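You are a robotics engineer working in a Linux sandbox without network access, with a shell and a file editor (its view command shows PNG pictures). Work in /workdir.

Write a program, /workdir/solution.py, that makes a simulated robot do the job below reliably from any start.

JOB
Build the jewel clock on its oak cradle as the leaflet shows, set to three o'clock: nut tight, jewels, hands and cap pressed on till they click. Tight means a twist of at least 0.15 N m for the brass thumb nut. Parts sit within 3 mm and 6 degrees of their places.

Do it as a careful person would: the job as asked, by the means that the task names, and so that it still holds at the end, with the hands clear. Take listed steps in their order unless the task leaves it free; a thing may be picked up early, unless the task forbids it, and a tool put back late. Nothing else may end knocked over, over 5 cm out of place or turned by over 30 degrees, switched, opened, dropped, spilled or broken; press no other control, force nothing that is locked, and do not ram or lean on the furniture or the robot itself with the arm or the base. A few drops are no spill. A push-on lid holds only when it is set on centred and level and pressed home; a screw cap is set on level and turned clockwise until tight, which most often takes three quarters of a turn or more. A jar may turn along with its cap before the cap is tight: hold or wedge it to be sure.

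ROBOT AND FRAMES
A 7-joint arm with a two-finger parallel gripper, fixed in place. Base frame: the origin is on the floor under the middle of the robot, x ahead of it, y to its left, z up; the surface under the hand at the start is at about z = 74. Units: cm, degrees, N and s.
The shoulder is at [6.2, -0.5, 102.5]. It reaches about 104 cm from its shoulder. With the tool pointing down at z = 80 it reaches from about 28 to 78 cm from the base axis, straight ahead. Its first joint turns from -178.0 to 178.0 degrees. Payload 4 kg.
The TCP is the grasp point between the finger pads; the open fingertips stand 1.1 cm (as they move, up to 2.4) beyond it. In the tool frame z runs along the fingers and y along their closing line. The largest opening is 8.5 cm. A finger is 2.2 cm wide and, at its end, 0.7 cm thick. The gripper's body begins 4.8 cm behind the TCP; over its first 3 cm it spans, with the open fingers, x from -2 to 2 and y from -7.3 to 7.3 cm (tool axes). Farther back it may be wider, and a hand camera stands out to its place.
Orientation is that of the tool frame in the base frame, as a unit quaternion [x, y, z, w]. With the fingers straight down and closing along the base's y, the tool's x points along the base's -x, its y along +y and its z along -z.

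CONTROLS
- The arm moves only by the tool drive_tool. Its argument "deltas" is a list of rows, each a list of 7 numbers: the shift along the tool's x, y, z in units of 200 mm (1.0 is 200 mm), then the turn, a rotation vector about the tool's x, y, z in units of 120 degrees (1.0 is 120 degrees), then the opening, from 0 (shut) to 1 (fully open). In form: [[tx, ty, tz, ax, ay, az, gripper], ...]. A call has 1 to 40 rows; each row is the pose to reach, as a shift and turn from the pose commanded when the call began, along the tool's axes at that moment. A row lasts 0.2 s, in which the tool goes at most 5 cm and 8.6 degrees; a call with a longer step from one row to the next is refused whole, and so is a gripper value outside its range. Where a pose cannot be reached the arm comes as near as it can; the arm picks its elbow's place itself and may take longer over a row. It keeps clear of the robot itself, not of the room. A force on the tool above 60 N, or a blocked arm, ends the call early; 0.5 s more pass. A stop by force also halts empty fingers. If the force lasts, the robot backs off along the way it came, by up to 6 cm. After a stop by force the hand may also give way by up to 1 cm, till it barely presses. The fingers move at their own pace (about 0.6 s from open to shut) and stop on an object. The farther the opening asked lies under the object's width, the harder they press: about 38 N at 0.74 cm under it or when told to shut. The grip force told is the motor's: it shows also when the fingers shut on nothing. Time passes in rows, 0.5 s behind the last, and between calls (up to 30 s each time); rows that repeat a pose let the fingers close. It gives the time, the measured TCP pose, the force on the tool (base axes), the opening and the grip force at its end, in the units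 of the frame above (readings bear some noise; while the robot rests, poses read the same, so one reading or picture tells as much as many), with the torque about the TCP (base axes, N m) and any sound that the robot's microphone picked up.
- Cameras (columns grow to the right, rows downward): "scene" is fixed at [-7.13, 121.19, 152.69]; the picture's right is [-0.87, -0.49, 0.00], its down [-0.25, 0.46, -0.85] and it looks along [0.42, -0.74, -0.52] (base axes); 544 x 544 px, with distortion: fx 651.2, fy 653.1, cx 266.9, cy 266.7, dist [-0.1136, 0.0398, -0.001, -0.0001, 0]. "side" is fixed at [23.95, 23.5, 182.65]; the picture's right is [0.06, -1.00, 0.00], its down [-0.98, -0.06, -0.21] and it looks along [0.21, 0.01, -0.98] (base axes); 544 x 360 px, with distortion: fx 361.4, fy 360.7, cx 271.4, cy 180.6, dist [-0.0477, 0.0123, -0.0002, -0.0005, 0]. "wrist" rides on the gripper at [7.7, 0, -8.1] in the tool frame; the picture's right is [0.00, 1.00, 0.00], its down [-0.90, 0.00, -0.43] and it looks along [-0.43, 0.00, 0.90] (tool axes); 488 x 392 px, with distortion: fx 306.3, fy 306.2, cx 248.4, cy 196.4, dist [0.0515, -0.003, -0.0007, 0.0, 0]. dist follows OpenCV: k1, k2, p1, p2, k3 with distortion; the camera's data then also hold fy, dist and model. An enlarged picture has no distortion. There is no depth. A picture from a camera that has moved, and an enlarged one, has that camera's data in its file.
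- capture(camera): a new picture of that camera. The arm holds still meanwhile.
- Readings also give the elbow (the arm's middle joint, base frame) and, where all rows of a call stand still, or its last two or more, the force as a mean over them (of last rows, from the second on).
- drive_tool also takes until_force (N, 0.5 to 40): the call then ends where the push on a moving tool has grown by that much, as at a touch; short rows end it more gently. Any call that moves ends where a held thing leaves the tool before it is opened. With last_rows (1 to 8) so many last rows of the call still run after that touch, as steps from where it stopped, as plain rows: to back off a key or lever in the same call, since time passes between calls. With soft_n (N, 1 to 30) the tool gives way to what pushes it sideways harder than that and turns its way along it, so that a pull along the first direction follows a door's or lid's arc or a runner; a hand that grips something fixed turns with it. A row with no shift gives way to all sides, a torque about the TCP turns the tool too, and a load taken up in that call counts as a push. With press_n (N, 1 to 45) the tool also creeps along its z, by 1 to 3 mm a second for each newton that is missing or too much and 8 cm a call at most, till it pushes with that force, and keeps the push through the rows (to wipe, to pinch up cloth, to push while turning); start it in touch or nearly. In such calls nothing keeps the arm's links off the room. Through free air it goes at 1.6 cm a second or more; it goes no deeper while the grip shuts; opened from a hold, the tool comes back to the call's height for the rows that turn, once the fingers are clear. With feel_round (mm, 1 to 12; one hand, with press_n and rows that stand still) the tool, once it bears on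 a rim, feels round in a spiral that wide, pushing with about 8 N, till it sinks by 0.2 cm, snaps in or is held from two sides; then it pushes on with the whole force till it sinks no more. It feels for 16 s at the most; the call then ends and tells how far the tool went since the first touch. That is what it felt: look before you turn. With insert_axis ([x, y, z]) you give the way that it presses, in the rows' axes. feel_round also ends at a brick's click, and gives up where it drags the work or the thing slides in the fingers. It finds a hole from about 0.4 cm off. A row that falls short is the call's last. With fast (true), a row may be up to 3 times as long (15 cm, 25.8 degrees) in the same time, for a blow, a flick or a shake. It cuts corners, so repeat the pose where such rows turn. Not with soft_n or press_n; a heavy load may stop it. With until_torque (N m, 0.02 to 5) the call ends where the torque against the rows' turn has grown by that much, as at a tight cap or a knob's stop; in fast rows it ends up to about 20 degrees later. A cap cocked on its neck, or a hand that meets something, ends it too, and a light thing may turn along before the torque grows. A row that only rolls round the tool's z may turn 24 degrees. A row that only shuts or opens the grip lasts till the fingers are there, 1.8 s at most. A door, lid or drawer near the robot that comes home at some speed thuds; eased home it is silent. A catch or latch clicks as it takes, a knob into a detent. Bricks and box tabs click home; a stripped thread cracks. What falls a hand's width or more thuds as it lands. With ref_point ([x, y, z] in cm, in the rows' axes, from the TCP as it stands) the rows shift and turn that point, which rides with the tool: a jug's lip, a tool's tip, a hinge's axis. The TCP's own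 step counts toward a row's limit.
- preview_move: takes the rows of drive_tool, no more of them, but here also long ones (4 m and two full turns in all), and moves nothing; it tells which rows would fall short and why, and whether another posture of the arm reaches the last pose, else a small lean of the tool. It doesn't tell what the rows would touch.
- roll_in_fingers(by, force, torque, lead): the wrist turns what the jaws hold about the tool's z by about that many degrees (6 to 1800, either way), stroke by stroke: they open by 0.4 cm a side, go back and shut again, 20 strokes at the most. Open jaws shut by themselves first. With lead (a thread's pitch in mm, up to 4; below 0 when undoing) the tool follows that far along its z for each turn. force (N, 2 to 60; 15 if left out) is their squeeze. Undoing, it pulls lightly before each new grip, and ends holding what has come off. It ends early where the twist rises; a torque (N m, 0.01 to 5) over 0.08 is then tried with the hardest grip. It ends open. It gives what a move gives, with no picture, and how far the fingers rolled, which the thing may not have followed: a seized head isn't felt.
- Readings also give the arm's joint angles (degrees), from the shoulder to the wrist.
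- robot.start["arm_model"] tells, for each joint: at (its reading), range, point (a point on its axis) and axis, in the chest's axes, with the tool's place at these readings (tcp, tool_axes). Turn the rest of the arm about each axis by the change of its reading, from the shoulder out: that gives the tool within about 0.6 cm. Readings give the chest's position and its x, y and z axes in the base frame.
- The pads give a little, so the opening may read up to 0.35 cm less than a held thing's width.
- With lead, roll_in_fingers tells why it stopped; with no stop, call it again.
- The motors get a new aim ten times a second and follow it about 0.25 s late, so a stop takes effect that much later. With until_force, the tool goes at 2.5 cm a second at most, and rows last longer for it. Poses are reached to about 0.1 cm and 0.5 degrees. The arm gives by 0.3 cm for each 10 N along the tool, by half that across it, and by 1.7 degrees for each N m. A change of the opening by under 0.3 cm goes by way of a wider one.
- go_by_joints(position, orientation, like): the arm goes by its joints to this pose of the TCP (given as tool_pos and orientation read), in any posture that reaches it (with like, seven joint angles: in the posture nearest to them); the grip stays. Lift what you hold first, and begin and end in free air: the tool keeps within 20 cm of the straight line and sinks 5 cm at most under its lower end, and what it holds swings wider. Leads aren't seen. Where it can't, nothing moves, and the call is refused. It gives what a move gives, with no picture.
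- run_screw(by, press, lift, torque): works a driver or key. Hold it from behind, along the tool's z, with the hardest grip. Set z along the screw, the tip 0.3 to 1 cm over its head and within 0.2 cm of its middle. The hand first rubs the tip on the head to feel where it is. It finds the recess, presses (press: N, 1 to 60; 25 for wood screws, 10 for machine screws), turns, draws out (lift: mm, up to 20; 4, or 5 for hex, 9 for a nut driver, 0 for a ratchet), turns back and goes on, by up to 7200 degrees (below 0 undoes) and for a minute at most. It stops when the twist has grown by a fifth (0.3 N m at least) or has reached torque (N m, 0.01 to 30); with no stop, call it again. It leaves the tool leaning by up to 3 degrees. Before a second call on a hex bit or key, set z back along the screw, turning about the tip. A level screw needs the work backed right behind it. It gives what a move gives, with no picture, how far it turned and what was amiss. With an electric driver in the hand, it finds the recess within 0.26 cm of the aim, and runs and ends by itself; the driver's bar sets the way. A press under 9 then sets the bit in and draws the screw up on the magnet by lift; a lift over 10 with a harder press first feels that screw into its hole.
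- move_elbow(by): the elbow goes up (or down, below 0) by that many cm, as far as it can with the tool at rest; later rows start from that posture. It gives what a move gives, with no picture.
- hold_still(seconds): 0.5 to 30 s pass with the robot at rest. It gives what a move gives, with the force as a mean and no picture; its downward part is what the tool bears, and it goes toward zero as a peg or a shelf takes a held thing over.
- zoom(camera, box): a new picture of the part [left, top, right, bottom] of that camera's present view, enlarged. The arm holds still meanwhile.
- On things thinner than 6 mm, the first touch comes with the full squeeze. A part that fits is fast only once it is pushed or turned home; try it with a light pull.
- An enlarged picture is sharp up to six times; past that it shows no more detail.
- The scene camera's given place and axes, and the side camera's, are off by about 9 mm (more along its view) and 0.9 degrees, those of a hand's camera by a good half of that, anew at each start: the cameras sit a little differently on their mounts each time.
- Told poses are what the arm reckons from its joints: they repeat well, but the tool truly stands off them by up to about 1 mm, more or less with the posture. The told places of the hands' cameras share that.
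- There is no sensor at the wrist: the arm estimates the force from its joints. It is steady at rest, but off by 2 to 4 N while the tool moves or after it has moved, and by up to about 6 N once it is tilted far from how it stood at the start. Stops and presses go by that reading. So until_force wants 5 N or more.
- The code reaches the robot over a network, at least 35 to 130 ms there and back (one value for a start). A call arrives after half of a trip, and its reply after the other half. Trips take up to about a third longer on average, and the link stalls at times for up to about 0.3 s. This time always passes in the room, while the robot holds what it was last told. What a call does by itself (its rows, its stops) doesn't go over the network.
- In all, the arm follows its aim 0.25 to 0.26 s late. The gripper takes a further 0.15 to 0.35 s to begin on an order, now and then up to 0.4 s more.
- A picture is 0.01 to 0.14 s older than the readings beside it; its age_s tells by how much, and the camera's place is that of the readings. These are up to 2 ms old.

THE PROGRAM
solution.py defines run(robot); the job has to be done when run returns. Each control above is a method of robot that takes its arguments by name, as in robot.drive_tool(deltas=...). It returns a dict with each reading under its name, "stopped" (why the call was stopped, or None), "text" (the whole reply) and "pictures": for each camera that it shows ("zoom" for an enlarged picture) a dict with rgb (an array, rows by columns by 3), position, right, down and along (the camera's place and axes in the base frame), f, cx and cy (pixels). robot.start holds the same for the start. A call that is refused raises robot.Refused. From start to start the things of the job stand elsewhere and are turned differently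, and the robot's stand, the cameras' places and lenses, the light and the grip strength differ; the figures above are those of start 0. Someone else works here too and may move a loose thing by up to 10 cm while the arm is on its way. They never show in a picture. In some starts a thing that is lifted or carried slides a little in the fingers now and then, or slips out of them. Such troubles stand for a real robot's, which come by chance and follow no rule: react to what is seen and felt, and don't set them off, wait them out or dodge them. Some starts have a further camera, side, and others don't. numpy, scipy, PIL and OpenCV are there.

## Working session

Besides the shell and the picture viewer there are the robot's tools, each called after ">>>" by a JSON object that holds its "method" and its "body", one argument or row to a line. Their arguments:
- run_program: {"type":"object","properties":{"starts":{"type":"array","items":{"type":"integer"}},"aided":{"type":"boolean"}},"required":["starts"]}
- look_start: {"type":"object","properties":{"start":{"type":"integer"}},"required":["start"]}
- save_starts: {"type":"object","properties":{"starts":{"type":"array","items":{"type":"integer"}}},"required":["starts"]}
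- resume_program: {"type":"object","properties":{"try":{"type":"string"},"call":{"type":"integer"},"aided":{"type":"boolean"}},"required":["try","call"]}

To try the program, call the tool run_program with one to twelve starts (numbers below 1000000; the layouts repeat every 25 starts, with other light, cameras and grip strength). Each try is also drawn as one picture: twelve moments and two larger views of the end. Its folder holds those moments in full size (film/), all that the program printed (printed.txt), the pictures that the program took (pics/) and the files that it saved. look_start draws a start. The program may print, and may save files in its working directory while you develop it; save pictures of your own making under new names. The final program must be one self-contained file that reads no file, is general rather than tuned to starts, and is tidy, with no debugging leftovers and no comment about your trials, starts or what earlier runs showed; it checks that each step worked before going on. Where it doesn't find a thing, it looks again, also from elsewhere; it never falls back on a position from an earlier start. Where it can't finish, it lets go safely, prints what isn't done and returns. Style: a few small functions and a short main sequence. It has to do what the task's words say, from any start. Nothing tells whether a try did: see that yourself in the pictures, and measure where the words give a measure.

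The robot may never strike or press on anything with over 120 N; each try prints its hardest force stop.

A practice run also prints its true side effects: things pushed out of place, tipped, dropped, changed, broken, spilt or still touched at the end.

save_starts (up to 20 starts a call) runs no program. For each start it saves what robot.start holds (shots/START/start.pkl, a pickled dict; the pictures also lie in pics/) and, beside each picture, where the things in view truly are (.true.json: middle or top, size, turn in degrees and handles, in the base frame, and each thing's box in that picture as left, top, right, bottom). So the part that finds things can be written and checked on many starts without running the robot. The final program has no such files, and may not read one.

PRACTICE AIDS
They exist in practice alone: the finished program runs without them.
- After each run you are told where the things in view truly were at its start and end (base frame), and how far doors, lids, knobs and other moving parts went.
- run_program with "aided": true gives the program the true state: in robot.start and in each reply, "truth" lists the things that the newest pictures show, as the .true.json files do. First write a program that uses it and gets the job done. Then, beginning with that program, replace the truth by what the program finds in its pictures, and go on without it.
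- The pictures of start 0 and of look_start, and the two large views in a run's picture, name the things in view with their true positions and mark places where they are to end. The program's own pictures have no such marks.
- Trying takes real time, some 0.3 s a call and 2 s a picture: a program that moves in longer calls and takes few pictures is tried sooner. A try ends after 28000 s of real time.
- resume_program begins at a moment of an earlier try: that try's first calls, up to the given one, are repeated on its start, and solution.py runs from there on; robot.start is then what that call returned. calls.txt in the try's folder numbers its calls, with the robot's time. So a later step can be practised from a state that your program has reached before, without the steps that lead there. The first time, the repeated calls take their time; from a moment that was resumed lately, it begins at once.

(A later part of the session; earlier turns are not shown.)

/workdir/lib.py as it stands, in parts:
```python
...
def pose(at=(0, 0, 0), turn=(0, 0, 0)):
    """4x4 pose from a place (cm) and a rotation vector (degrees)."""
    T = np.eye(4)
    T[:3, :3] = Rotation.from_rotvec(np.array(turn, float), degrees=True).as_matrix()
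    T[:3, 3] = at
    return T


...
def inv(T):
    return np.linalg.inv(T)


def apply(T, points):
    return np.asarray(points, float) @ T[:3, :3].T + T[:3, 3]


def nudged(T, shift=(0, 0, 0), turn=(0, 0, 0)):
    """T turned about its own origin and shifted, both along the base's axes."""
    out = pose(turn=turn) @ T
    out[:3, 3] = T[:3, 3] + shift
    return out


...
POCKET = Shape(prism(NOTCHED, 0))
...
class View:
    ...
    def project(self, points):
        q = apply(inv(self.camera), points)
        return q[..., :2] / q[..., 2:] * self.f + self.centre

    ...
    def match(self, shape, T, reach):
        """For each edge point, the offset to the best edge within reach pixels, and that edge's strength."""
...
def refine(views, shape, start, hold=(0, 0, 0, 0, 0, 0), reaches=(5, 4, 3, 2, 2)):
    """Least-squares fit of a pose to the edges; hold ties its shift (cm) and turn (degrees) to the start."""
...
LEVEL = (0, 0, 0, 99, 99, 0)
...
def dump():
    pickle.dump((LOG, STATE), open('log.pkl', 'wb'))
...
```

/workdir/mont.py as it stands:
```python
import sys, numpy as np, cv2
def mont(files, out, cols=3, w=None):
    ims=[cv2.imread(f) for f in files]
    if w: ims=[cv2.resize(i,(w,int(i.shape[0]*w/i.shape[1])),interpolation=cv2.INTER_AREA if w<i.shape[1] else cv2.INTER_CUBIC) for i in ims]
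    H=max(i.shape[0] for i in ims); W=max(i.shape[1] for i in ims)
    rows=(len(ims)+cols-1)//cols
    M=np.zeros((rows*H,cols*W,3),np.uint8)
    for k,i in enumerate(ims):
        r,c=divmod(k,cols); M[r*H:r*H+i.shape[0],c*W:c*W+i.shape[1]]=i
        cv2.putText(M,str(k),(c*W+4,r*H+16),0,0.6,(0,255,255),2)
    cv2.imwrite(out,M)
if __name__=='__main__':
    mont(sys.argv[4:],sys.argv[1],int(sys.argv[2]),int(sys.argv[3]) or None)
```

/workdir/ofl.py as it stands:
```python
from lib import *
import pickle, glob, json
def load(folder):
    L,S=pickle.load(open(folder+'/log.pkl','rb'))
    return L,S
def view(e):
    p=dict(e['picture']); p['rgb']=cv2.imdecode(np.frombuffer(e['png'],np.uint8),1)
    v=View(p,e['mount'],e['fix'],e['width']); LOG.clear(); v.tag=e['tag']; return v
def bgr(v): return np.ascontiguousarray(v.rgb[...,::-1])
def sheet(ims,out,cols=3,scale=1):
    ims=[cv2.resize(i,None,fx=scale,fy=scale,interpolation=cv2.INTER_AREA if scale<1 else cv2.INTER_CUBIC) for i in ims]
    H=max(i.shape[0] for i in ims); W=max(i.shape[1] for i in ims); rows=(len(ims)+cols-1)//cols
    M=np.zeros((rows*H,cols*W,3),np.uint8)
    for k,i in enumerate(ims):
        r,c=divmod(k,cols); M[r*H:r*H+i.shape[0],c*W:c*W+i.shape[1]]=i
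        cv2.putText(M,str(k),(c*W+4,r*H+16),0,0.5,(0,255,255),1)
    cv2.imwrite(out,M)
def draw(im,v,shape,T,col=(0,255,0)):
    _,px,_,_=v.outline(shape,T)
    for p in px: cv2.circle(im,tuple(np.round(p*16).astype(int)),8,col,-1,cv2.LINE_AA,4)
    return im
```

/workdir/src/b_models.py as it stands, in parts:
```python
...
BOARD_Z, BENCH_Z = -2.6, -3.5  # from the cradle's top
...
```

>>> {"method": "run_program", "body": {
  "starts": [1,3,4,5,6,7,8,9,10,12]
}}

```text
start 1: the program ran to its end; ended at 44 s after 30 calls; force stops 0; side effects: none; picture: runs/011_start1/film.png
truly, at the start (base frame, cm): black clock movement middle [22.6, 40.2, 78.5], turned 161.0 degrees; red rubber ring middle [20.5, 47.4, 76.1], turned -45.0 degrees; cream clock face middle [29.3, 61.8, 75.7], turned -45.0 degrees; silver washer middle [16.3, 51.6, 76.1], turned -45.0 degrees; brass thumb nut middle [8.9, 68.2, 74.4], turned -174.0 degrees; red jewel middle [71.6, 13.8, 75.7], turned 167.0 degrees; orange jewel middle [64.3, 26.0, 75.7], turned 63.0 degrees; yellow jewel middle [32.6, 32.7, 75.7], turned -85.0 degrees; green jewel middle [54.2, 16.3, 75.7], turned 130.0 degrees; blue jewel middle [68.2, 18.5, 75.7], turned -157.0 degrees; purple jewel middle [65.5, 36.1, 75.7], turned -172.0 degrees; red jewel middle [77.2, 22.1, 75.7], turned 16.0 degrees; orange jewel middle [64.9, 6.2, 75.7], turned 17.0 degrees; yellow jewel middle [60.7, 23.1, 75.7], turned -60.0 degrees; green jewel middle [59.2, 47.0, 75.7], turned -40.0 degrees; blue jewel middle [47.7, 11.4, 75.0], turned -48.0 degrees
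truly, at the end (base frame, cm): black clock movement middle [22.6, 40.2, 78.5], turned 161.0 degrees; red rubber ring middle [20.5, 47.4, 76.1], turned -45.0 degrees; cream clock face middle [29.3, 61.8, 75.7], turned -45.0 degrees; silver washer middle [16.3, 51.6, 76.1], turned -45.0 degrees; brass thumb nut middle [8.9, 68.2, 74.4], turned -174.0 degrees; red jewel middle [71.6, 13.8, 75.7], turned 167.0 degrees; orange jewel middle [64.3, 26.0, 75.7], turned 63.0 degrees; yellow jewel middle [32.6, 32.7, 75.7], turned -85.0 degrees; green jewel middle [54.2, 16.3, 75.7], turned 130.0 degrees; blue jewel middle [68.2, 18.5, 75.7], turned -157.0 degrees; purple jewel middle [65.5, 36.1, 75.7], turned -172.0 degrees; red jewel middle [77.2, 22.1, 75.7], turned 16.0 degrees; orange jewel middle [64.9, 6.2, 75.7], turned 17.0 degrees; yellow jewel middle [60.7, 23.1, 75.7], turned -60.0 degrees; green jewel middle [59.2, 47.0, 75.7], turned -40.0 degrees; blue jewel middle [47.7, 11.4, 75.0], turned -48.0 degrees
[14] calibrated [ 0.01  0.39 -0.67 -0.3  -0.13  0.59 -0.48 -0.52  0.63 -0.52] 0.4
[18] calibrated [ 0.01  0.36 -0.57 -0.27 -0.13  0.59 -0.48 -0.52  0.51 -0.52] 0.53
[18] [45.99 38.29 77.5  -0.   -0.   44.99]
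[30] 44.0 86.8

start 3: the program ran to its end; ended at 46 s after 30 calls; force stops 0; side effects: none; picture: runs/011_start3/film.png
truly, at the start (base frame, cm): black clock movement middle [47.3, 40.3, 78.5], turned -117.0 degrees; red rubber ring middle [48.0, 49.0, 76.1], turned -90.0 degrees; cream clock face middle [64.4, 53.0, 75.7], turned -90.0 degrees; silver washer middle [48.0, 55.0, 76.1], turned -90.0 degrees; brass thumb nut middle [51.6, 52.5, 75.3], turned 154.0 degrees; red jewel middle [68.9, 10.2, 75.7], turned -120.0 degrees; orange jewel middle [72.8, 0.0, 75.7], turned -174.0 degrees; yellow jewel middle [42.3, -8.0, 74.8], turned 27.0 degrees; green jewel middle [72.8, 4.5, 75.7], turned -172.0 degrees; blue jewel middle [53.5, -4.3, 75.7], turned 47.0 degrees; purple jewel middle [63.6, 9.9, 75.7], turned 156.0 degrees; red jewel middle [40.8, 29.6, 74.8], turned 67.0 degrees; orange jewel middle [40.6, 12.1, 74.8], turned 136.0 degrees; yellow jewel middle [52.8, 2.4, 75.7], turned 114.0 degrees; green jewel middle [68.8, 4.2, 75.7], turned -172.0 degrees; blue jewel middle [63.4, 1.0, 75.7], turned -71.0 degrees
truly, at the end (base frame, cm): black clock movement middle [47.3, 40.3, 78.5], turned -117.0 degrees; red rubber ring middle [48.0, 49.0, 76.1], turned -90.0 degrees; cream clock face middle [64.4, 53.0, 75.7], turned -90.0 degrees; silver washer middle [48.0, 55.0, 76.1], turned -90.0 degrees; brass thumb nut middle [51.6, 52.5, 75.3], turned 154.0 degrees; red jewel middle [68.9, 10.2, 75.7], turned -120.0 degrees; orange jewel middle [72.8, 0.0, 75.7], turned -174.0 degrees; yellow jewel middle [42.3, -8.0, 74.8], turned 27.0 degrees; green jewel middle [72.8, 4.5, 75.7], turned -172.0 degrees; blue jewel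 middle [53.5, -4.3, 75.7], turned 47.0 degrees; purple jewel middle [63.6, 9.9, 75.7], turned 156.0 degrees; red jewel middle [40.8, 29.6, 74.8], turned 67.0 degrees; orange jewel middle [40.6, 12.1, 74.8], turned 136.0 degrees; yellow jewel middle [52.8, 2.4, 75.7], turned 114.0 degrees; green jewel middle [68.8, 4.2, 75.7], turned -172.0 degrees; blue jewel middle [63.4, 1.0, 75.7], turned -71.0 degrees
[14] calibrated [-0.23 -0.31 -0.37 -0.32  0.25 -0.17  0.01  0.06  0.41  0.24] 0.32
[18] calibrated [-0.23 -0.33 -0.31 -0.3   0.25 -0.17  0.02  0.06  0.34  0.24] 0.38
[18] [59.41 24.54 77.53  0.   -0.    0.03]
[30] 46.1 90.95

start 4: the program ran to its end; ended at 45 s after 30 calls; force stops 0; side effects: none; picture: runs/011_start4/film.png
truly, at the start (base frame, cm): black clock movement middle [2.8, 67.3, 78.3], turned -137.0 degrees; red rubber ring middle [13.4, 54.4, 76.1], turned -45.0 degrees; cream clock face middle [22.2, 68.9, 75.7], turned -45.0 degrees; silver washer middle [9.2, 58.7, 76.1], turned -45.0 degrees; brass thumb nut middle [-1.7, 73.5, 74.4], turned -159.0 degrees; red jewel middle [32.9, 24.6, 74.8], turned -118.0 degrees; orange jewel middle [56.1, 6.2, 75.7], turned -147.0 degrees; yellow jewel middle [69.7, 27.4, 75.7], turned 126.0 degrees; green jewel middle [61.7, 27.2, 75.7], turned -4.0 degrees; blue jewel middle [41.6, 25.7, 75.7], turned -28.0 degrees; purple jewel middle [50.9, 9.1, 74.8], turned 61.0 degrees; red jewel middle [35.8, 30.0, 75.7], turned 78.0 degrees; orange jewel middle [57.8, 22.2, 75.7], turned -13.0 degrees; yellow jewel middle [66.8, 39.2, 75.7], turned 123.0 degrees; green jewel middle [51.3, 55.3, 75.7], turned -81.0 degrees; blue jewel middle [58.5, 9.6, 75.7], turned -105.0 degrees
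truly, at the end (base frame, cm): black clock movement middle [2.8, 67.3, 78.3], turned -137.0 degrees; red rubber ring middle [13.4, 54.4, 76.1], turned -45.0 degrees; cream clock face middle [22.2, 68.9, 75.7], turned -45.0 degrees; silver washer middle [9.2, 58.7, 76.1], turned -45.0 degrees; brass thumb nut middle [-1.7, 73.5, 74.4], turned -159.0 degrees; red jewel middle [32.9, 24.6, 74.8], turned -118.0 degrees; orange jewel middle [56.1, 6.2, 75.7], turned -147.0 degrees; yellow jewel middle [69.7, 27.4, 75.7], turned 126.0 degrees; green jewel middle [61.7, 27.2, 75.7], turned -4.0 degrees; blue jewel middle [41.6, 25.7, 75.7], turned -28.0 degrees; purple jewel middle [50.9, 9.1, 74.8], turned 61.0 degrees; red jewel middle [35.8, 30.0, 75.7], turned 78.0 degrees; orange jewel middle [57.8, 22.2, 75.7], turned -13.0 degrees; yellow jewel middle [66.8, 39.2, 75.7], turned 123.0 degrees; green jewel middle [51.3, 55.3, 75.7], turned -81.0 degrees; blue jewel middle [58.5, 9.6, 75.7], turned -105.0 degrees
[14] calibrated [-0.46 -0.23 -0.75 -0.48  0.09 -0.51 -0.44  0.06  0.67  0.46] 0.33
[18] calibrated [-0.46 -0.25 -0.68 -0.46  0.09 -0.51 -0.44  0.07  0.59  0.47] 0.4
[18] [39.01 45.26 77.47  0.   -0.   44.98]
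[30] 44.8 83.73

start 5: the program ran to its end; ended at 45 s after 30 calls; force stops 0; side effects: none; picture: runs/011_start5/film.png
truly, at the start (base frame, cm): black clock movement middle [24.3, 53.3, 78.5], turned -45.0 degrees; red rubber ring middle [17.0, 58.0, 76.1], turned -45.0 degrees; cream clock face middle [25.0, 74.4, 75.7], turned 40.0 degrees; silver washer middle [12.7, 62.2, 76.1], turned -45.0 degrees; brass thumb nut middle [40.1, 66.7, 75.3], turned -83.0 degrees; red jewel middle [57.1, 31.0, 75.7], turned 20.0 degrees; orange jewel middle [34.0, 36.0, 75.7], turned -102.0 degrees; yellow jewel middle [75.3, 38.3, 75.7], turned 94.0 degrees; green jewel middle [53.4, 13.3, 75.0], turned -43.0 degrees; blue jewel middle [68.0, 26.2, 75.7], turned 61.0 degrees; purple jewel middle [50.2, 16.3, 74.8], turned 23.0 degrees; red jewel middle [67.5, 45.3, 75.7], turned 109.0 degrees; orange jewel middle [62.1, 9.0, 75.0], turned -131.0 degrees; yellow jewel middle [42.2, 24.3, 74.8], turned 53.0 degrees; green jewel middle [63.0, 13.2, 75.7], turned -69.0 degrees; blue jewel middle [50.9, 25.7, 75.7], turned -12.0 degrees
truly, at the end (base frame, cm): black clock movement middle [24.3, 53.3, 78.5], turned -45.0 degrees; red rubber ring middle [17.0, 58.0, 76.1], turned -45.0 degrees; cream clock face middle [25.0, 74.4, 75.7], turned 40.0 degrees; silver washer middle [12.7, 62.2, 76.1], turned -45.0 degrees; brass thumb nut middle [40.1, 66.7, 75.3], turned -83.0 degrees; red jewel middle [57.1, 31.0, 75.7], turned 20.0 degrees; orange jewel middle [34.0, 36.0, 75.7], turned -102.0 degrees; yellow jewel middle [75.3, 38.3, 75.7], turned 94.0 degrees; green jewel middle [53.4, 13.3, 75.0], turned -43.0 degrees; blue jewel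 middle [68.0, 26.2, 75.7], turned 61.0 degrees; purple jewel middle [50.2, 16.3, 74.8], turned 23.0 degrees; red jewel middle [67.5, 45.3, 75.7], turned 109.0 degrees; orange jewel middle [62.1, 9.0, 75.0], turned -131.0 degrees; yellow jewel middle [42.2, 24.3, 74.8], turned 53.0 degrees; green jewel middle [63.0, 13.2, 75.7], turned -69.0 degrees; blue jewel middle [50.9, 25.7, 75.7], turned -12.0 degrees
[14] calibrated [ 0.09  0.2   0.55 -0.13  0.33 -0.48  0.01 -0.41 -0.51  0.57] 0.35
[18] calibrated [ 0.09  0.18  0.59 -0.12  0.33 -0.47  0.01 -0.41 -0.56  0.57] 0.38
[18] [42.39 48.74 77.46  0.    0.   45.  ]
[30] 44.5 87.07

start 6: the program ran to its end; ended at 47 s after 30 calls; force stops 0; side effects: none; picture: runs/011_start6/film.png
truly, at the start (base frame, cm): black clock movement middle [37.6, 21.6, 78.4], turned -83.0 degrees; red rubber ring middle [43.0, 54.0, 76.1], turned -90.0 degrees; cream clock face middle [61.5, 60.2, 75.7], turned -101.0 degrees; silver washer middle [43.0, 60.0, 76.1], turned -90.0 degrees; brass thumb nut middle [36.9, 53.6, 74.4], turned 0.0 degrees; red jewel middle [34.9, 11.0, 74.8], turned -138.0 degrees; orange jewel middle [56.4, 8.3, 75.7], turned -95.0 degrees; yellow jewel middle [61.7, -14.3, 74.8], turned 101.0 degrees; green jewel middle [65.6, -7.6, 75.7], turned 147.0 degrees; blue jewel middle [52.6, 17.3, 75.7], turned -51.0 degrees; purple jewel middle [35.9, 3.4, 74.8], turned -21.0 degrees; red jewel middle [41.7, 32.5, 75.7], turned -81.0 degrees; orange jewel middle [70.1, 21.0, 75.7], turned -147.0 degrees; yellow jewel middle [68.7, 11.7, 75.7], turned 21.0 degrees; green jewel middle [57.3, 42.3, 75.7], turned 138.0 degrees; blue jewel middle [35.9, 32.3, 74.8], turned 150.0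 degrees
truly, at the end (base frame, cm): black clock movement middle [37.6, 21.6, 78.4], turned -83.0 degrees; red rubber ring middle [43.0, 54.0, 76.1], turned -90.0 degrees; cream clock face middle [61.5, 60.2, 75.7], turned -101.0 degrees; silver washer middle [43.0, 60.0, 76.1], turned -90.0 degrees; brass thumb nut middle [36.9, 53.6, 74.4], turned 0.0 degrees; red jewel middle [34.9, 11.0, 74.8], turned -138.0 degrees; orange jewel middle [56.4, 8.3, 75.7], turned -95.0 degrees; yellow jewel middle [61.7, -14.3, 74.8], turned 101.0 degrees; green jewel middle [65.6, -7.6, 75.7], turned 147.0 degrees; blue jewel middle [52.6, 17.3, 75.7], turned -51.0 degrees; purple jewel middle [35.9, 3.4, 74.8], turned -21.0 degrees; red jewel middle [41.7, 32.5, 75.7], turned -81.0 degrees; orange jewel middle [70.1, 21.0, 75.7], turned -147.0 degrees; yellow jewel middle [68.7, 11.7, 75.7], turned 21.0 degrees; green jewel middle [57.3, 42.3, 75.7], turned 138.0 degrees; blue jewel middle [35.9, 32.3, 74.8], turned 150.0 degrees
[14] calibrated [-0.28  0.04  0.14  0.15 -0.23 -0.02 -0.24  0.37 -0.09 -0.  ] 0.4
[18] calibrated [-0.28 -0.01  0.27  0.17 -0.23 -0.02 -0.24  0.38 -0.23 -0.01] 0.59
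[18] [54.44 29.52 77.46 -0.   -0.   -0.  ]
[30] 46.7 87.69

start 7: the program ran to its end; ended at 44 s after 30 calls; force stops 0; side effects: none; picture: runs/011_start7/film.png
truly, at the start (base frame, cm): black clock movement middle [32.8, 34.9, 78.5], turned 132.0 degrees; red rubber ring middle [24.0, 50.9, 76.1], turned -45.0 degrees; cream clock face middle [32.8, 65.3, 75.7], turned -45.0 degrees; silver washer middle [19.8, 55.2, 76.1], turned -45.0 degrees; brass thumb nut middle [36.1, 51.2, 75.3], turned -125.0 degrees; red jewel middle [73.9, 14.8, 75.7], turned -72.0 degrees; orange jewel middle [68.2, 24.3, 75.7], turned 41.0 degrees; yellow jewel middle [78.2, 27.3, 75.7], turned 74.0 degrees; green jewel middle [49.8, 14.4, 74.8], turned 145.0 degrees; blue jewel middle [61.3, 28.4, 75.7], turned -179.0 degrees; purple jewel middle [47.3, 25.2, 75.7], turned 15.0 degrees; red jewel middle [58.0, 14.3, 75.7], turned -98.0 degrees; orange jewel middle [76.2, 9.1, 75.0], turned 56.0 degrees; yellow jewel middle [56.9, 21.3, 75.7], turned -178.0 degrees; green jewel middle [63.9, 8.6, 75.7], turned -90.0 degrees; blue jewel middle [38.5, 31.3, 75.7], turned -177.0 degrees
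truly, at the end (base frame, cm): black clock movement middle [32.8, 34.9, 78.5], turned 132.0 degrees; red rubber ring middle [24.0, 50.9, 76.1], turned -45.0 degrees; cream clock face middle [32.8, 65.3, 75.7], turned -45.0 degrees; silver washer middle [19.8, 55.2, 76.1], turned -45.0 degrees; brass thumb nut middle [36.1, 51.2, 75.3], turned -125.0 degrees; red jewel middle [73.9, 14.8, 75.7], turned -72.0 degrees; orange jewel middle [68.2, 24.3, 75.7], turned 41.0 degrees; yellow jewel middle [78.2, 27.3, 75.7], turned 74.0 degrees; green jewel middle [49.8, 14.4, 74.8], turned 145.0 degrees; blue jewel middle [61.3, 28.4, 75.7], turned -179.0 degrees; purple jewel middle [47.3, 25.2, 75.7], turned 15.0 degrees; red jewel middle [58.0, 14.3, 75.7], turned -98.0 degrees; orange jewel middle [76.2, 9.1, 75.0], turned 56.0 degrees; yellow jewel middle [56.9, 21.3, 75.7], turned -178.0 degrees; green jewel middle [63.9, 8.6, 75.7], turned -90.0 degrees; blue jewel middle [38.5, 31.3, 75.7], turned -177.0 degrees
[14] calibrated [ 0.06 -0.13  1.14  0.13  0.49 -0.14  0.44 -0.26 -1.15  0.24] 0.42
[18] calibrated [ 0.06 -0.12  1.09  0.12  0.49 -0.14  0.43 -0.27 -1.09  0.24] 0.45
[18] [49.4  41.75 77.46  0.    0.   44.95]
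[30] 43.6 72.67

start 8: the program ran to its end; ended at 47 s after 30 calls; force stops 0; side effects: none; picture: runs/011_start8/film.png
truly, at the start (base frame, cm): black clock movement middle [41.9, 19.9, 78.2], turned 134.0 degrees; red rubber ring middle [48.0, 29.0, 76.1], turned -90.0 degrees; cream clock face middle [66.1, 31.7, 75.7], turned -10.0 degrees; silver washer middle [48.0, 35.0, 76.1], turned -90.0 degrees; brass thumb nut middle [56.5, 55.5, 74.4], turned -149.0 degrees; red jewel middle [72.1, -27.7, 75.7], turned 76.0 degrees; orange jewel middle [56.3, 17.5, 75.7], turned -40.0 degrees; yellow jewel middle [45.6, -33.0, 75.7], turned -90.0 degrees; green jewel middle [74.5, -18.4, 75.7], turned 179.0 degrees; blue jewel middle [59.9, -8.9, 75.7], turned 39.0 degrees; purple jewel middle [39.5, 5.9, 74.8], turned -42.0 degrees; red jewel middle [48.2, -12.8, 75.7], turned 85.0 degrees; orange jewel middle [63.6, -31.8, 75.7], turned 79.0 degrees; yellow jewel middle [45.0, -25.8, 75.7], turned -119.0 degrees; green jewel middle [52.0, -16.8, 75.7], turned 27.0 degrees; blue jewel middle [45.9, 1.8, 75.7], turned 172.0 degrees
truly, at the end (base frame, cm): black clock movement middle [41.9, 19.9, 78.2], turned 134.0 degrees; red rubber ring middle [48.0, 29.0, 76.1], turned -90.0 degrees; cream clock face middle [66.1, 31.7, 75.7], turned -10.0 degrees; silver washer middle [48.0, 35.0, 76.1], turned -90.0 degrees; brass thumb nut middle [56.5, 55.5, 74.4], turned -149.0 degrees; red jewel middle [72.1, -27.7, 75.7], turned 76.0 degrees; orange jewel middle [56.3, 17.5, 75.7], turned -40.0 degrees; yellow jewel middle [45.6, -33.0, 75.7], turned -90.0 degrees; green jewel middle [74.5, -18.4, 75.7], turned 179.0 degrees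; blue jewel middle [59.9, -8.9, 75.7], turned 39.0 degrees; purple jewel middle [39.5, 5.9, 74.8], turned -42.0 degrees; red jewel middle [48.2, -12.8, 75.7], turned 85.0 degrees; orange jewel middle [63.6, -31.8, 75.7], turned 79.0 degrees; yellow jewel middle [45.0, -25.8, 75.7], turned -119.0 degrees; green jewel middle [52.0, -16.8, 75.7], turned 27.0 degrees; blue jewel middle [45.9, 1.8, 75.7], turned 172.0 degrees
[14] calibrated [ 0.11  0.21 -0.79 -0.12 -0.12  0.05 -0.37 -0.11  0.79 -0.04] 0.35
[18] calibrated [ 0.11  0.19 -0.73 -0.11 -0.12  0.05 -0.36 -0.11  0.73 -0.04] 0.39
[18] [59.53  4.54 77.49  0.    0.    0.06]
[30] 46.9 88.45

start 9: the program ran to its end; ended at 41 s after 30 calls; force stops 0; side effects: none; picture: runs/011_start9/film.png
truly, at the start (base frame, cm): black clock movement middle [46.4, 25.6, 78.5], turned -135.0 degrees; red rubber ring middle [17.0, 58.0, 76.1], turned -45.0 degrees; cream clock face middle [25.7, 72.4, 75.7], turned -45.0 degrees; silver washer middle [12.7, 62.2, 76.1], turned -45.0 degrees; brass thumb nut middle [12.0, 67.8, 75.3], turned 145.0 degrees; red jewel middle [39.3, 34.4, 75.7], turned -15.0 degrees; orange jewel middle [52.6, 11.7, 74.8], turned 77.0 degrees; yellow jewel middle [72.6, 24.8, 75.7], turned 41.0 degrees; green jewel middle [61.0, 12.2, 75.7], turned -153.0 degrees; blue jewel middle [59.9, 31.2, 75.7], turned -130.0 degrees; purple jewel middle [29.4, 39.5, 75.7], turned 45.0 degrees; red jewel middle [65.2, 31.3, 75.7], turned 47.0 degrees; orange jewel middle [74.1, 31.1, 75.7], turned 21.0 degrees; yellow jewel middle [69.1, 35.1, 75.7], turned 48.0 degrees; green jewel middle [64.3, 46.7, 75.7], turned -74.0 degrees; blue jewel middle [23.5, 43.4, 74.8], turned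 -48.0 degrees
truly, at the end (base frame, cm): black clock movement middle [46.4, 25.6, 78.5], turned -135.0 degrees; red rubber ring middle [17.0, 58.0, 76.1], turned -45.0 degrees; cream clock face middle [25.7, 72.4, 75.7], turned -45.0 degrees; silver washer middle [12.7, 62.2, 76.1], turned -45.0 degrees; brass thumb nut middle [12.0, 67.8, 75.3], turned 145.0 degrees; red jewel middle [39.3, 34.4, 75.7], turned -15.0 degrees; orange jewel middle [52.6, 11.7, 74.8], turned 77.0 degrees; yellow jewel middle [72.6, 24.8, 75.7], turned 41.0 degrees; green jewel middle [61.0, 12.2, 75.7], turned -153.0 degrees; blue jewel middle [59.9, 31.2, 75.7], turned -130.0 degrees; purple jewel middle [29.4, 39.5, 75.7], turned 45.0 degrees; red jewel middle [65.2, 31.3, 75.7], turned 47.0 degrees; orange jewel middle [74.1, 31.1, 75.7], turned 21.0 degrees; yellow jewel middle [69.1, 35.1, 75.7], turned 48.0 degrees; green jewel middle [64.3, 46.7, 75.7], turned -74.0 degrees; blue jewel middle [23.5, 43.4, 74.8], turned -48.0 degrees
[14] calibrated [ 0.21 -0.1  -0.99  0.46 -0.32 -0.25  0.26  0.29  1.08  0.14] 0.71
[18] calibrated [ 0.21 -0.09 -1.03  0.45 -0.32 -0.25  0.26  0.29  1.12  0.14] 0.71
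[18] [42.42 48.71 77.5  -0.    0.   45.  ]
[30] 41.4 85.22

start 10: the program ran to its end; ended at 41 s after 30 calls; force stops 0; side effects: none; picture: runs/011_start10/film.png
truly, at the start (base frame, cm): black clock movement middle [25.0, 46.8, 78.5], turned 89.0 degrees; red rubber ring middle [20.5, 54.4, 76.1], turned -45.0 degrees; cream clock face middle [31.0, 69.7, 75.7], turned 60.0 degrees; silver washer middle [16.3, 58.7, 76.1], turned -45.0 degrees; brass thumb nut middle [6.0, 73.4, 74.4], turned 101.0 degrees; red jewel middle [39.0, 31.7, 75.7], turned 145.0 degrees; orange jewel middle [42.1, 59.6, 75.7], turned 107.0 degrees; yellow jewel middle [31.0, 40.8, 75.7], turned 98.0 degrees; green jewel middle [62.3, 43.2, 75.7], turned 168.0 degrees; blue jewel middle [53.7, 15.5, 75.7], turned -169.0 degrees; purple jewel middle [55.9, 24.3, 75.7], turned 158.0 degrees; red jewel middle [51.1, 32.5, 75.7], turned -27.0 degrees; orange jewel middle [65.0, 33.7, 75.7], turned 2.0 degrees; yellow jewel middle [81.7, 28.1, 75.7], turned 56.0 degrees; green jewel middle [33.2, 50.1, 75.7], turned -143.0 degrees; blue jewel middle [66.1, 9.1, 75.7], turned -31.0 degrees
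truly, at the end (base frame, cm): black clock movement middle [25.0, 46.8, 78.5], turned 89.0 degrees; red rubber ring middle [20.5, 54.4, 76.1], turned -45.0 degrees; cream clock face middle [31.0, 69.7, 75.7], turned 60.0 degrees; silver washer middle [16.3, 58.7, 76.1], turned -45.0 degrees; brass thumb nut middle [6.0, 73.4, 74.4], turned 101.0 degrees; red jewel middle [39.0, 31.7, 75.7], turned 145.0 degrees; orange jewel middle [42.1, 59.6, 75.7], turned 107.0 degrees; yellow jewel middle [31.0, 40.8, 75.7], turned 98.0 degrees; green jewel middle [62.3, 43.2, 75.7], turned 168.0 degrees; blue jewel middle [53.7, 15.5, 75.7], turned -169.0 degrees; purple jewel middle [55.9, 24.3, 75.7], turned 158.0 degrees; red jewel middle [51.1, 32.5, 75.7], turned -27.0 degrees; orange jewel middle [65.0, 33.7, 75.7], turned 2.0 degrees; yellow jewel middle [81.7, 28.1, 75.7], turned 56.0 degrees; green jewel middle [33.2, 50.1, 75.7], turned -143.0 degrees; blue jewel middle [66.1, 9.1, 75.7], turned -31.0 degrees
[14] calibrated [ 0.1  -0.28 -0.82 -0.06  0.1  -0.29  0.26  0.09  0.74  0.3 ] 0.7
[18] calibrated [ 0.09 -0.31 -0.73 -0.02  0.1  -0.29  0.26  0.09  0.64  0.31] 0.76
[18] [45.96 45.32 77.48  0.    0.   45.04]
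[30] 40.8 65.83

start 12: the program ran to its end; ended at 44 s after 30 calls; force stops 0; side effects: none; picture: runs/011_start12/film.png
truly, at the start (base frame, cm): black clock movement middle [30.7, 40.4, 78.5], turned -125.0 degrees; red rubber ring middle [20.5, 54.4, 76.1], turned -45.0 degrees; cream clock face middle [34.9, 68.7, 75.7], turned -51.0 degrees; silver washer middle [16.3, 58.7, 76.1], turned -45.0 degrees; brass thumb nut middle [24.2, 56.1, 75.3], turned 69.0 degrees; red jewel middle [73.2, 17.7, 75.7], turned 50.0 degrees; orange jewel middle [60.1, 20.1, 75.7], turned -62.0 degrees; yellow jewel middle [68.1, 50.0, 74.8], turned 87.0 degrees; green jewel middle [62.7, 23.8, 75.7], turned -29.0 degrees; blue jewel middle [80.5, 29.3, 75.7], turned 146.0 degrees; purple jewel middle [28.2, 47.9, 75.7], turned 77.0 degrees; red jewel middle [35.6, 34.6, 75.7], turned -20.0 degrees; orange jewel middle [59.1, 13.7, 75.7], turned 80.0 degrees; yellow jewel middle [69.9, 25.1, 75.7], turned -90.0 degrees; green jewel middle [56.3, 23.2, 75.7], turned -66.0 degrees; blue jewel middle [67.3, 41.9, 75.7], turned -66.0 degrees
truly, at the end (base frame, cm): black clock movement middle [30.7, 40.4, 78.5], turned -125.0 degrees; red rubber ring middle [20.5, 54.4, 76.1], turned -45.0 degrees; cream clock face middle [34.9, 68.7, 75.7], turned -51.0 degrees; silver washer middle [16.3, 58.7, 76.1], turned -45.0 degrees; brass thumb nut middle [24.2, 56.1, 75.3], turned 69.0 degrees; red jewel middle [73.2, 17.7, 75.7], turned 50.0 degrees; orange jewel middle [60.1, 20.1, 75.7], turned -62.0 degrees; yellow jewel middle [68.1, 50.0, 74.8], turned 87.0 degrees; green jewel middle [62.7, 23.8, 75.7], turned -29.0 degrees; blue jewel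 middle [80.5, 29.3, 75.7], turned 146.0 degrees; purple jewel middle [28.2, 47.9, 75.7], turned 77.0 degrees; red jewel middle [35.6, 34.6, 75.7], turned -20.0 degrees; orange jewel middle [59.1, 13.7, 75.7], turned 80.0 degrees; yellow jewel middle [69.9, 25.1, 75.7], turned -90.0 degrees; green jewel middle [56.3, 23.2, 75.7], turned -66.0 degrees; blue jewel middle [67.3, 41.9, 75.7], turned -66.0 degrees
[14] calibrated [ 0.25 -0.21 -0.06  0.54 -0.37  0.12  0.46  0.44  0.35 -0.08] 0.59
[18] calibrated [ 0.25 -0.24  0.01  0.57 -0.37  0.12  0.47  0.45  0.27 -0.08] 0.64
[18] [46.01 45.35 77.5  -0.    0.   45.02]
[30] 43.7 89.08
```

```bash
cd /workdir && cat > t4.py <<'EOF'
from ofl import *
import lib
for s in (1,3,4,5,6,7,8,9,10,12):
    L,S=load(f'runs/011_start{s}')
    vs=[view(e) for e in L if e['tag']=='calib'][:6]
    fix=L[-1]['fix']; cradle=S['cradle']; M=[]
    for v in vs:
        v.camera=v.told@fix
        seen=refine([v],POCKET,cradle,LEVEL)
        p,px,n,_,o,st=v.match(POCKET,seen,2); M.append((apply(inv(seen),p),px+n*o[:,None],n*st[:,None]))
    def misses(x):
        for v in vs: v.camera=v.told@fix@pose(x[:3],x[3:6])
        T=nudged(cradle,[x[6],x[7],77.5-cradle[2,3]],x[9]*Z)
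        return np.concatenate([((v.project(apply(T,p*(1+x[8])))-at)*n).sum(1) for v,(p,at,n) in zip(vs,M)])
    x=least_squares(misses,np.zeros(10),loss='soft_l1').x
    print(s,x.round(3),(1+x[8])*5.7,np.std(misses(x)).round(2), vs[0].faint)
EOF
python3 t4.py
```

```text
1 [ 0.    0.   -0.04 -0.01 -0.    0.   -0.   -0.    0.    0.  ] 5.721989454442634 0.49 0.6613149404525757
3 [-0.   -0.01  0.   -0.    0.   -0.    0.    0.    0.    0.01] 5.714674013047488 0.41 0.7242280006408691
4 [-0.    0.01 -0.06 -0.01  0.   -0.   -0.   -0.    0.    0.01] 5.723775420633886 0.31 0.7142757833003998
5 [ 0.    0.01 -0.06 -0.01 -0.   -0.   -0.   -0.    0.    0.01] 5.720773529123252 0.3 0.6101101994514465
6 [-0.    0.01 -0.09 -0.02  0.01 -0.01 -0.    0.    0.01  0.02] 5.734166641917078 0.42 0.6976791381835937
7 [ 0.    0.01 -0.09 -0.03 -0.   -0.   -0.   -0.    0.01  0.01] 5.7329558947608 0.38 0.5940245002508163
8 [ 0.    0.   -0.04 -0.01 -0.   -0.   -0.   -0.    0.    0.01] 5.717970627857143 0.34 0.6768994688987732
9 [-0.01 -0.01 -0.08 -0.04  0.01 -0.   -0.   -0.    0.01  0.02] 5.751393509376643 0.54 0.7385404467582702
10 [-0.   -0.   -0.09 -0.03  0.   -0.   -0.   -0.    0.01  0.01] 5.748093765060708 0.63 0.609005606174469
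12 [ 0.   -0.   -0.03 -0.01  0.   -0.    0.   -0.    0.   -0.  ] 5.724138721562737 0.61 0.7674273312091827
```

```bash
cd /workdir && sed -i 's/2\.85/2.86/g' src/b_models.py && cat > t4.py <<'EOF'
from ofl import *
PER=6
GRID=np.stack(np.meshgrid(np.arange(24,-22,-1/PER),np.arange(56,-56,-1/PER),BOARD_Z+0.8,indexing='ij'),-1)[:,:,0]
def mosaic(views,cradle):
    total,count=np.zeros(GRID.shape),np.zeros(GRID.shape[:2])
    board=(abs(GRID[...,0])<14)&(abs(GRID[...,1])<38)&(abs(GRID[...,1])>11)
    for v in views:
        px=v.project(apply(cradle,GRID)).astype(np.float32)
        rim=v.project(apply(v.tool,[1.3,4,1.3]))[1]
        w=np.minimum(np.minimum(px[...,0],v.size[0]-1-px[...,0]),np.minimum(px[...,1],rim-px[...,1])).clip(0,40)
        rgb=cv2.remap(v.rgb,px[...,0],px[...,1],cv2.INTER_LINEAR).astype(float)
        rgb*=np.array([220,185,130])/np.median(rgb[board&(w>0)],0)
        total+=rgb*w[...,None]; count+=w
    return (total/(count[...,None]+1e-9)).clip(0,255).astype(np.uint8),count>0
if __name__=='__main__':
  ims=[]
  for s in range(13):
    L,S=load(f'runs/009_start{s}' if s in (0,2,11) else f'runs/011_start{s}')
    vs=[view(e) for e in L if e['tag']=='survey']
    im,ok=mosaic(vs,S['cradle'])
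    pickle.dump((im,ok,S['cradle']),open(f'v/mos{s}.pkl','wb'))
    ims.append(im[...,::-1])
  sheet(ims,'v/a.png',3)
EOF
python3 t4.py
```

```text
(no output)
```

View /workdir/v/a.png

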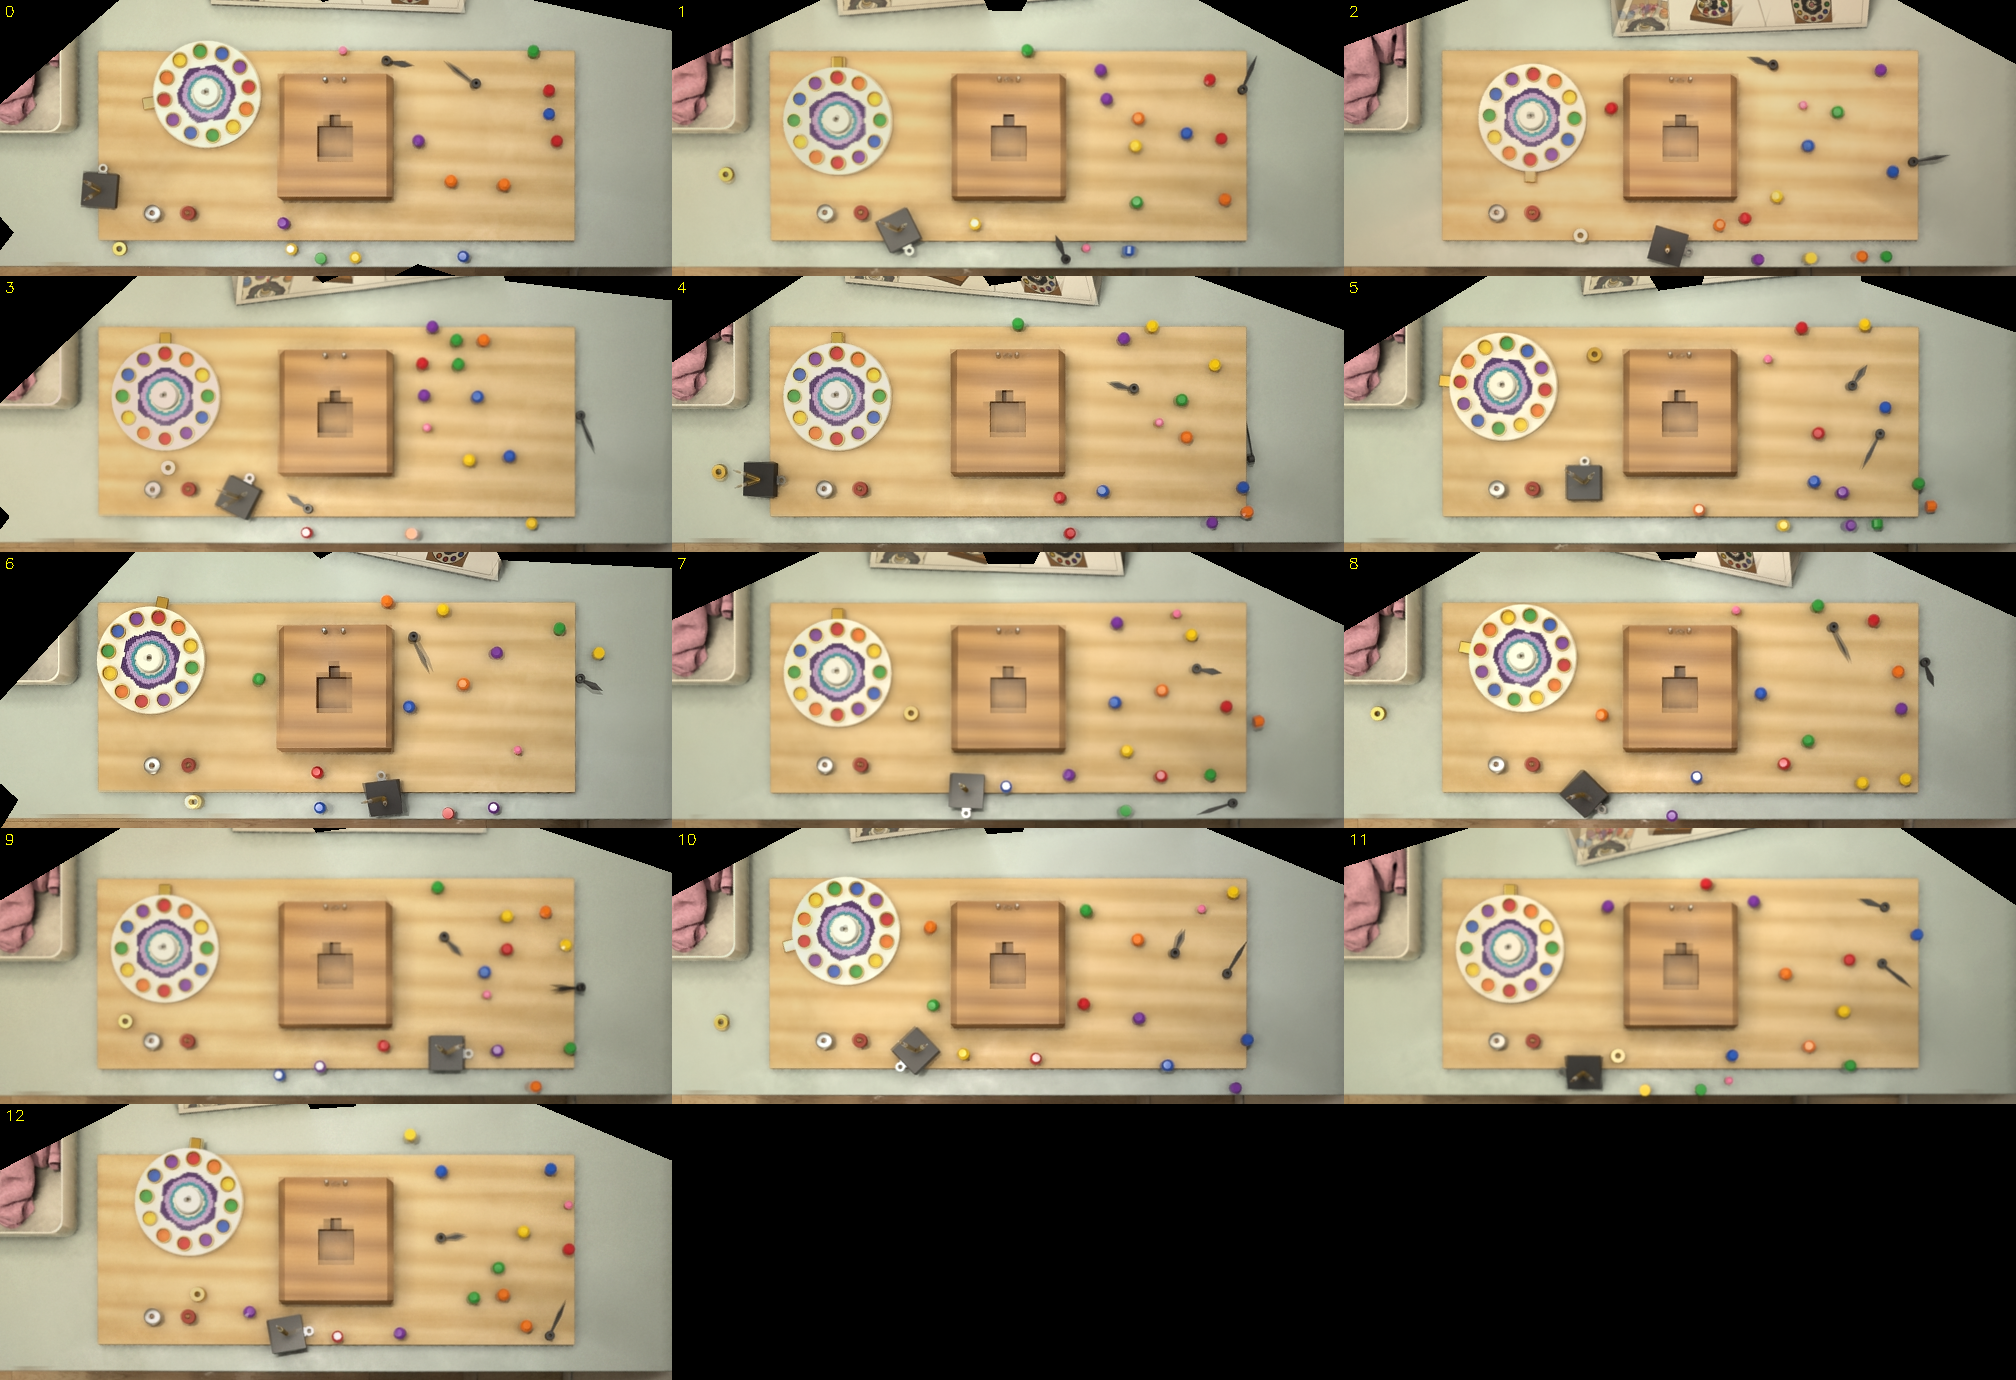

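```bash
cd /workdir && python3 mont.py v/a.png 3 600 shots/2/pics/000_scene.png shots/8/pics/000_scene.png shots/11/pics/000_scene.png shots/4/pics/000_scene.png shots/6/pics/000_scene.png shots/3/pics/000_scene.png
```

```text
(no output)
```

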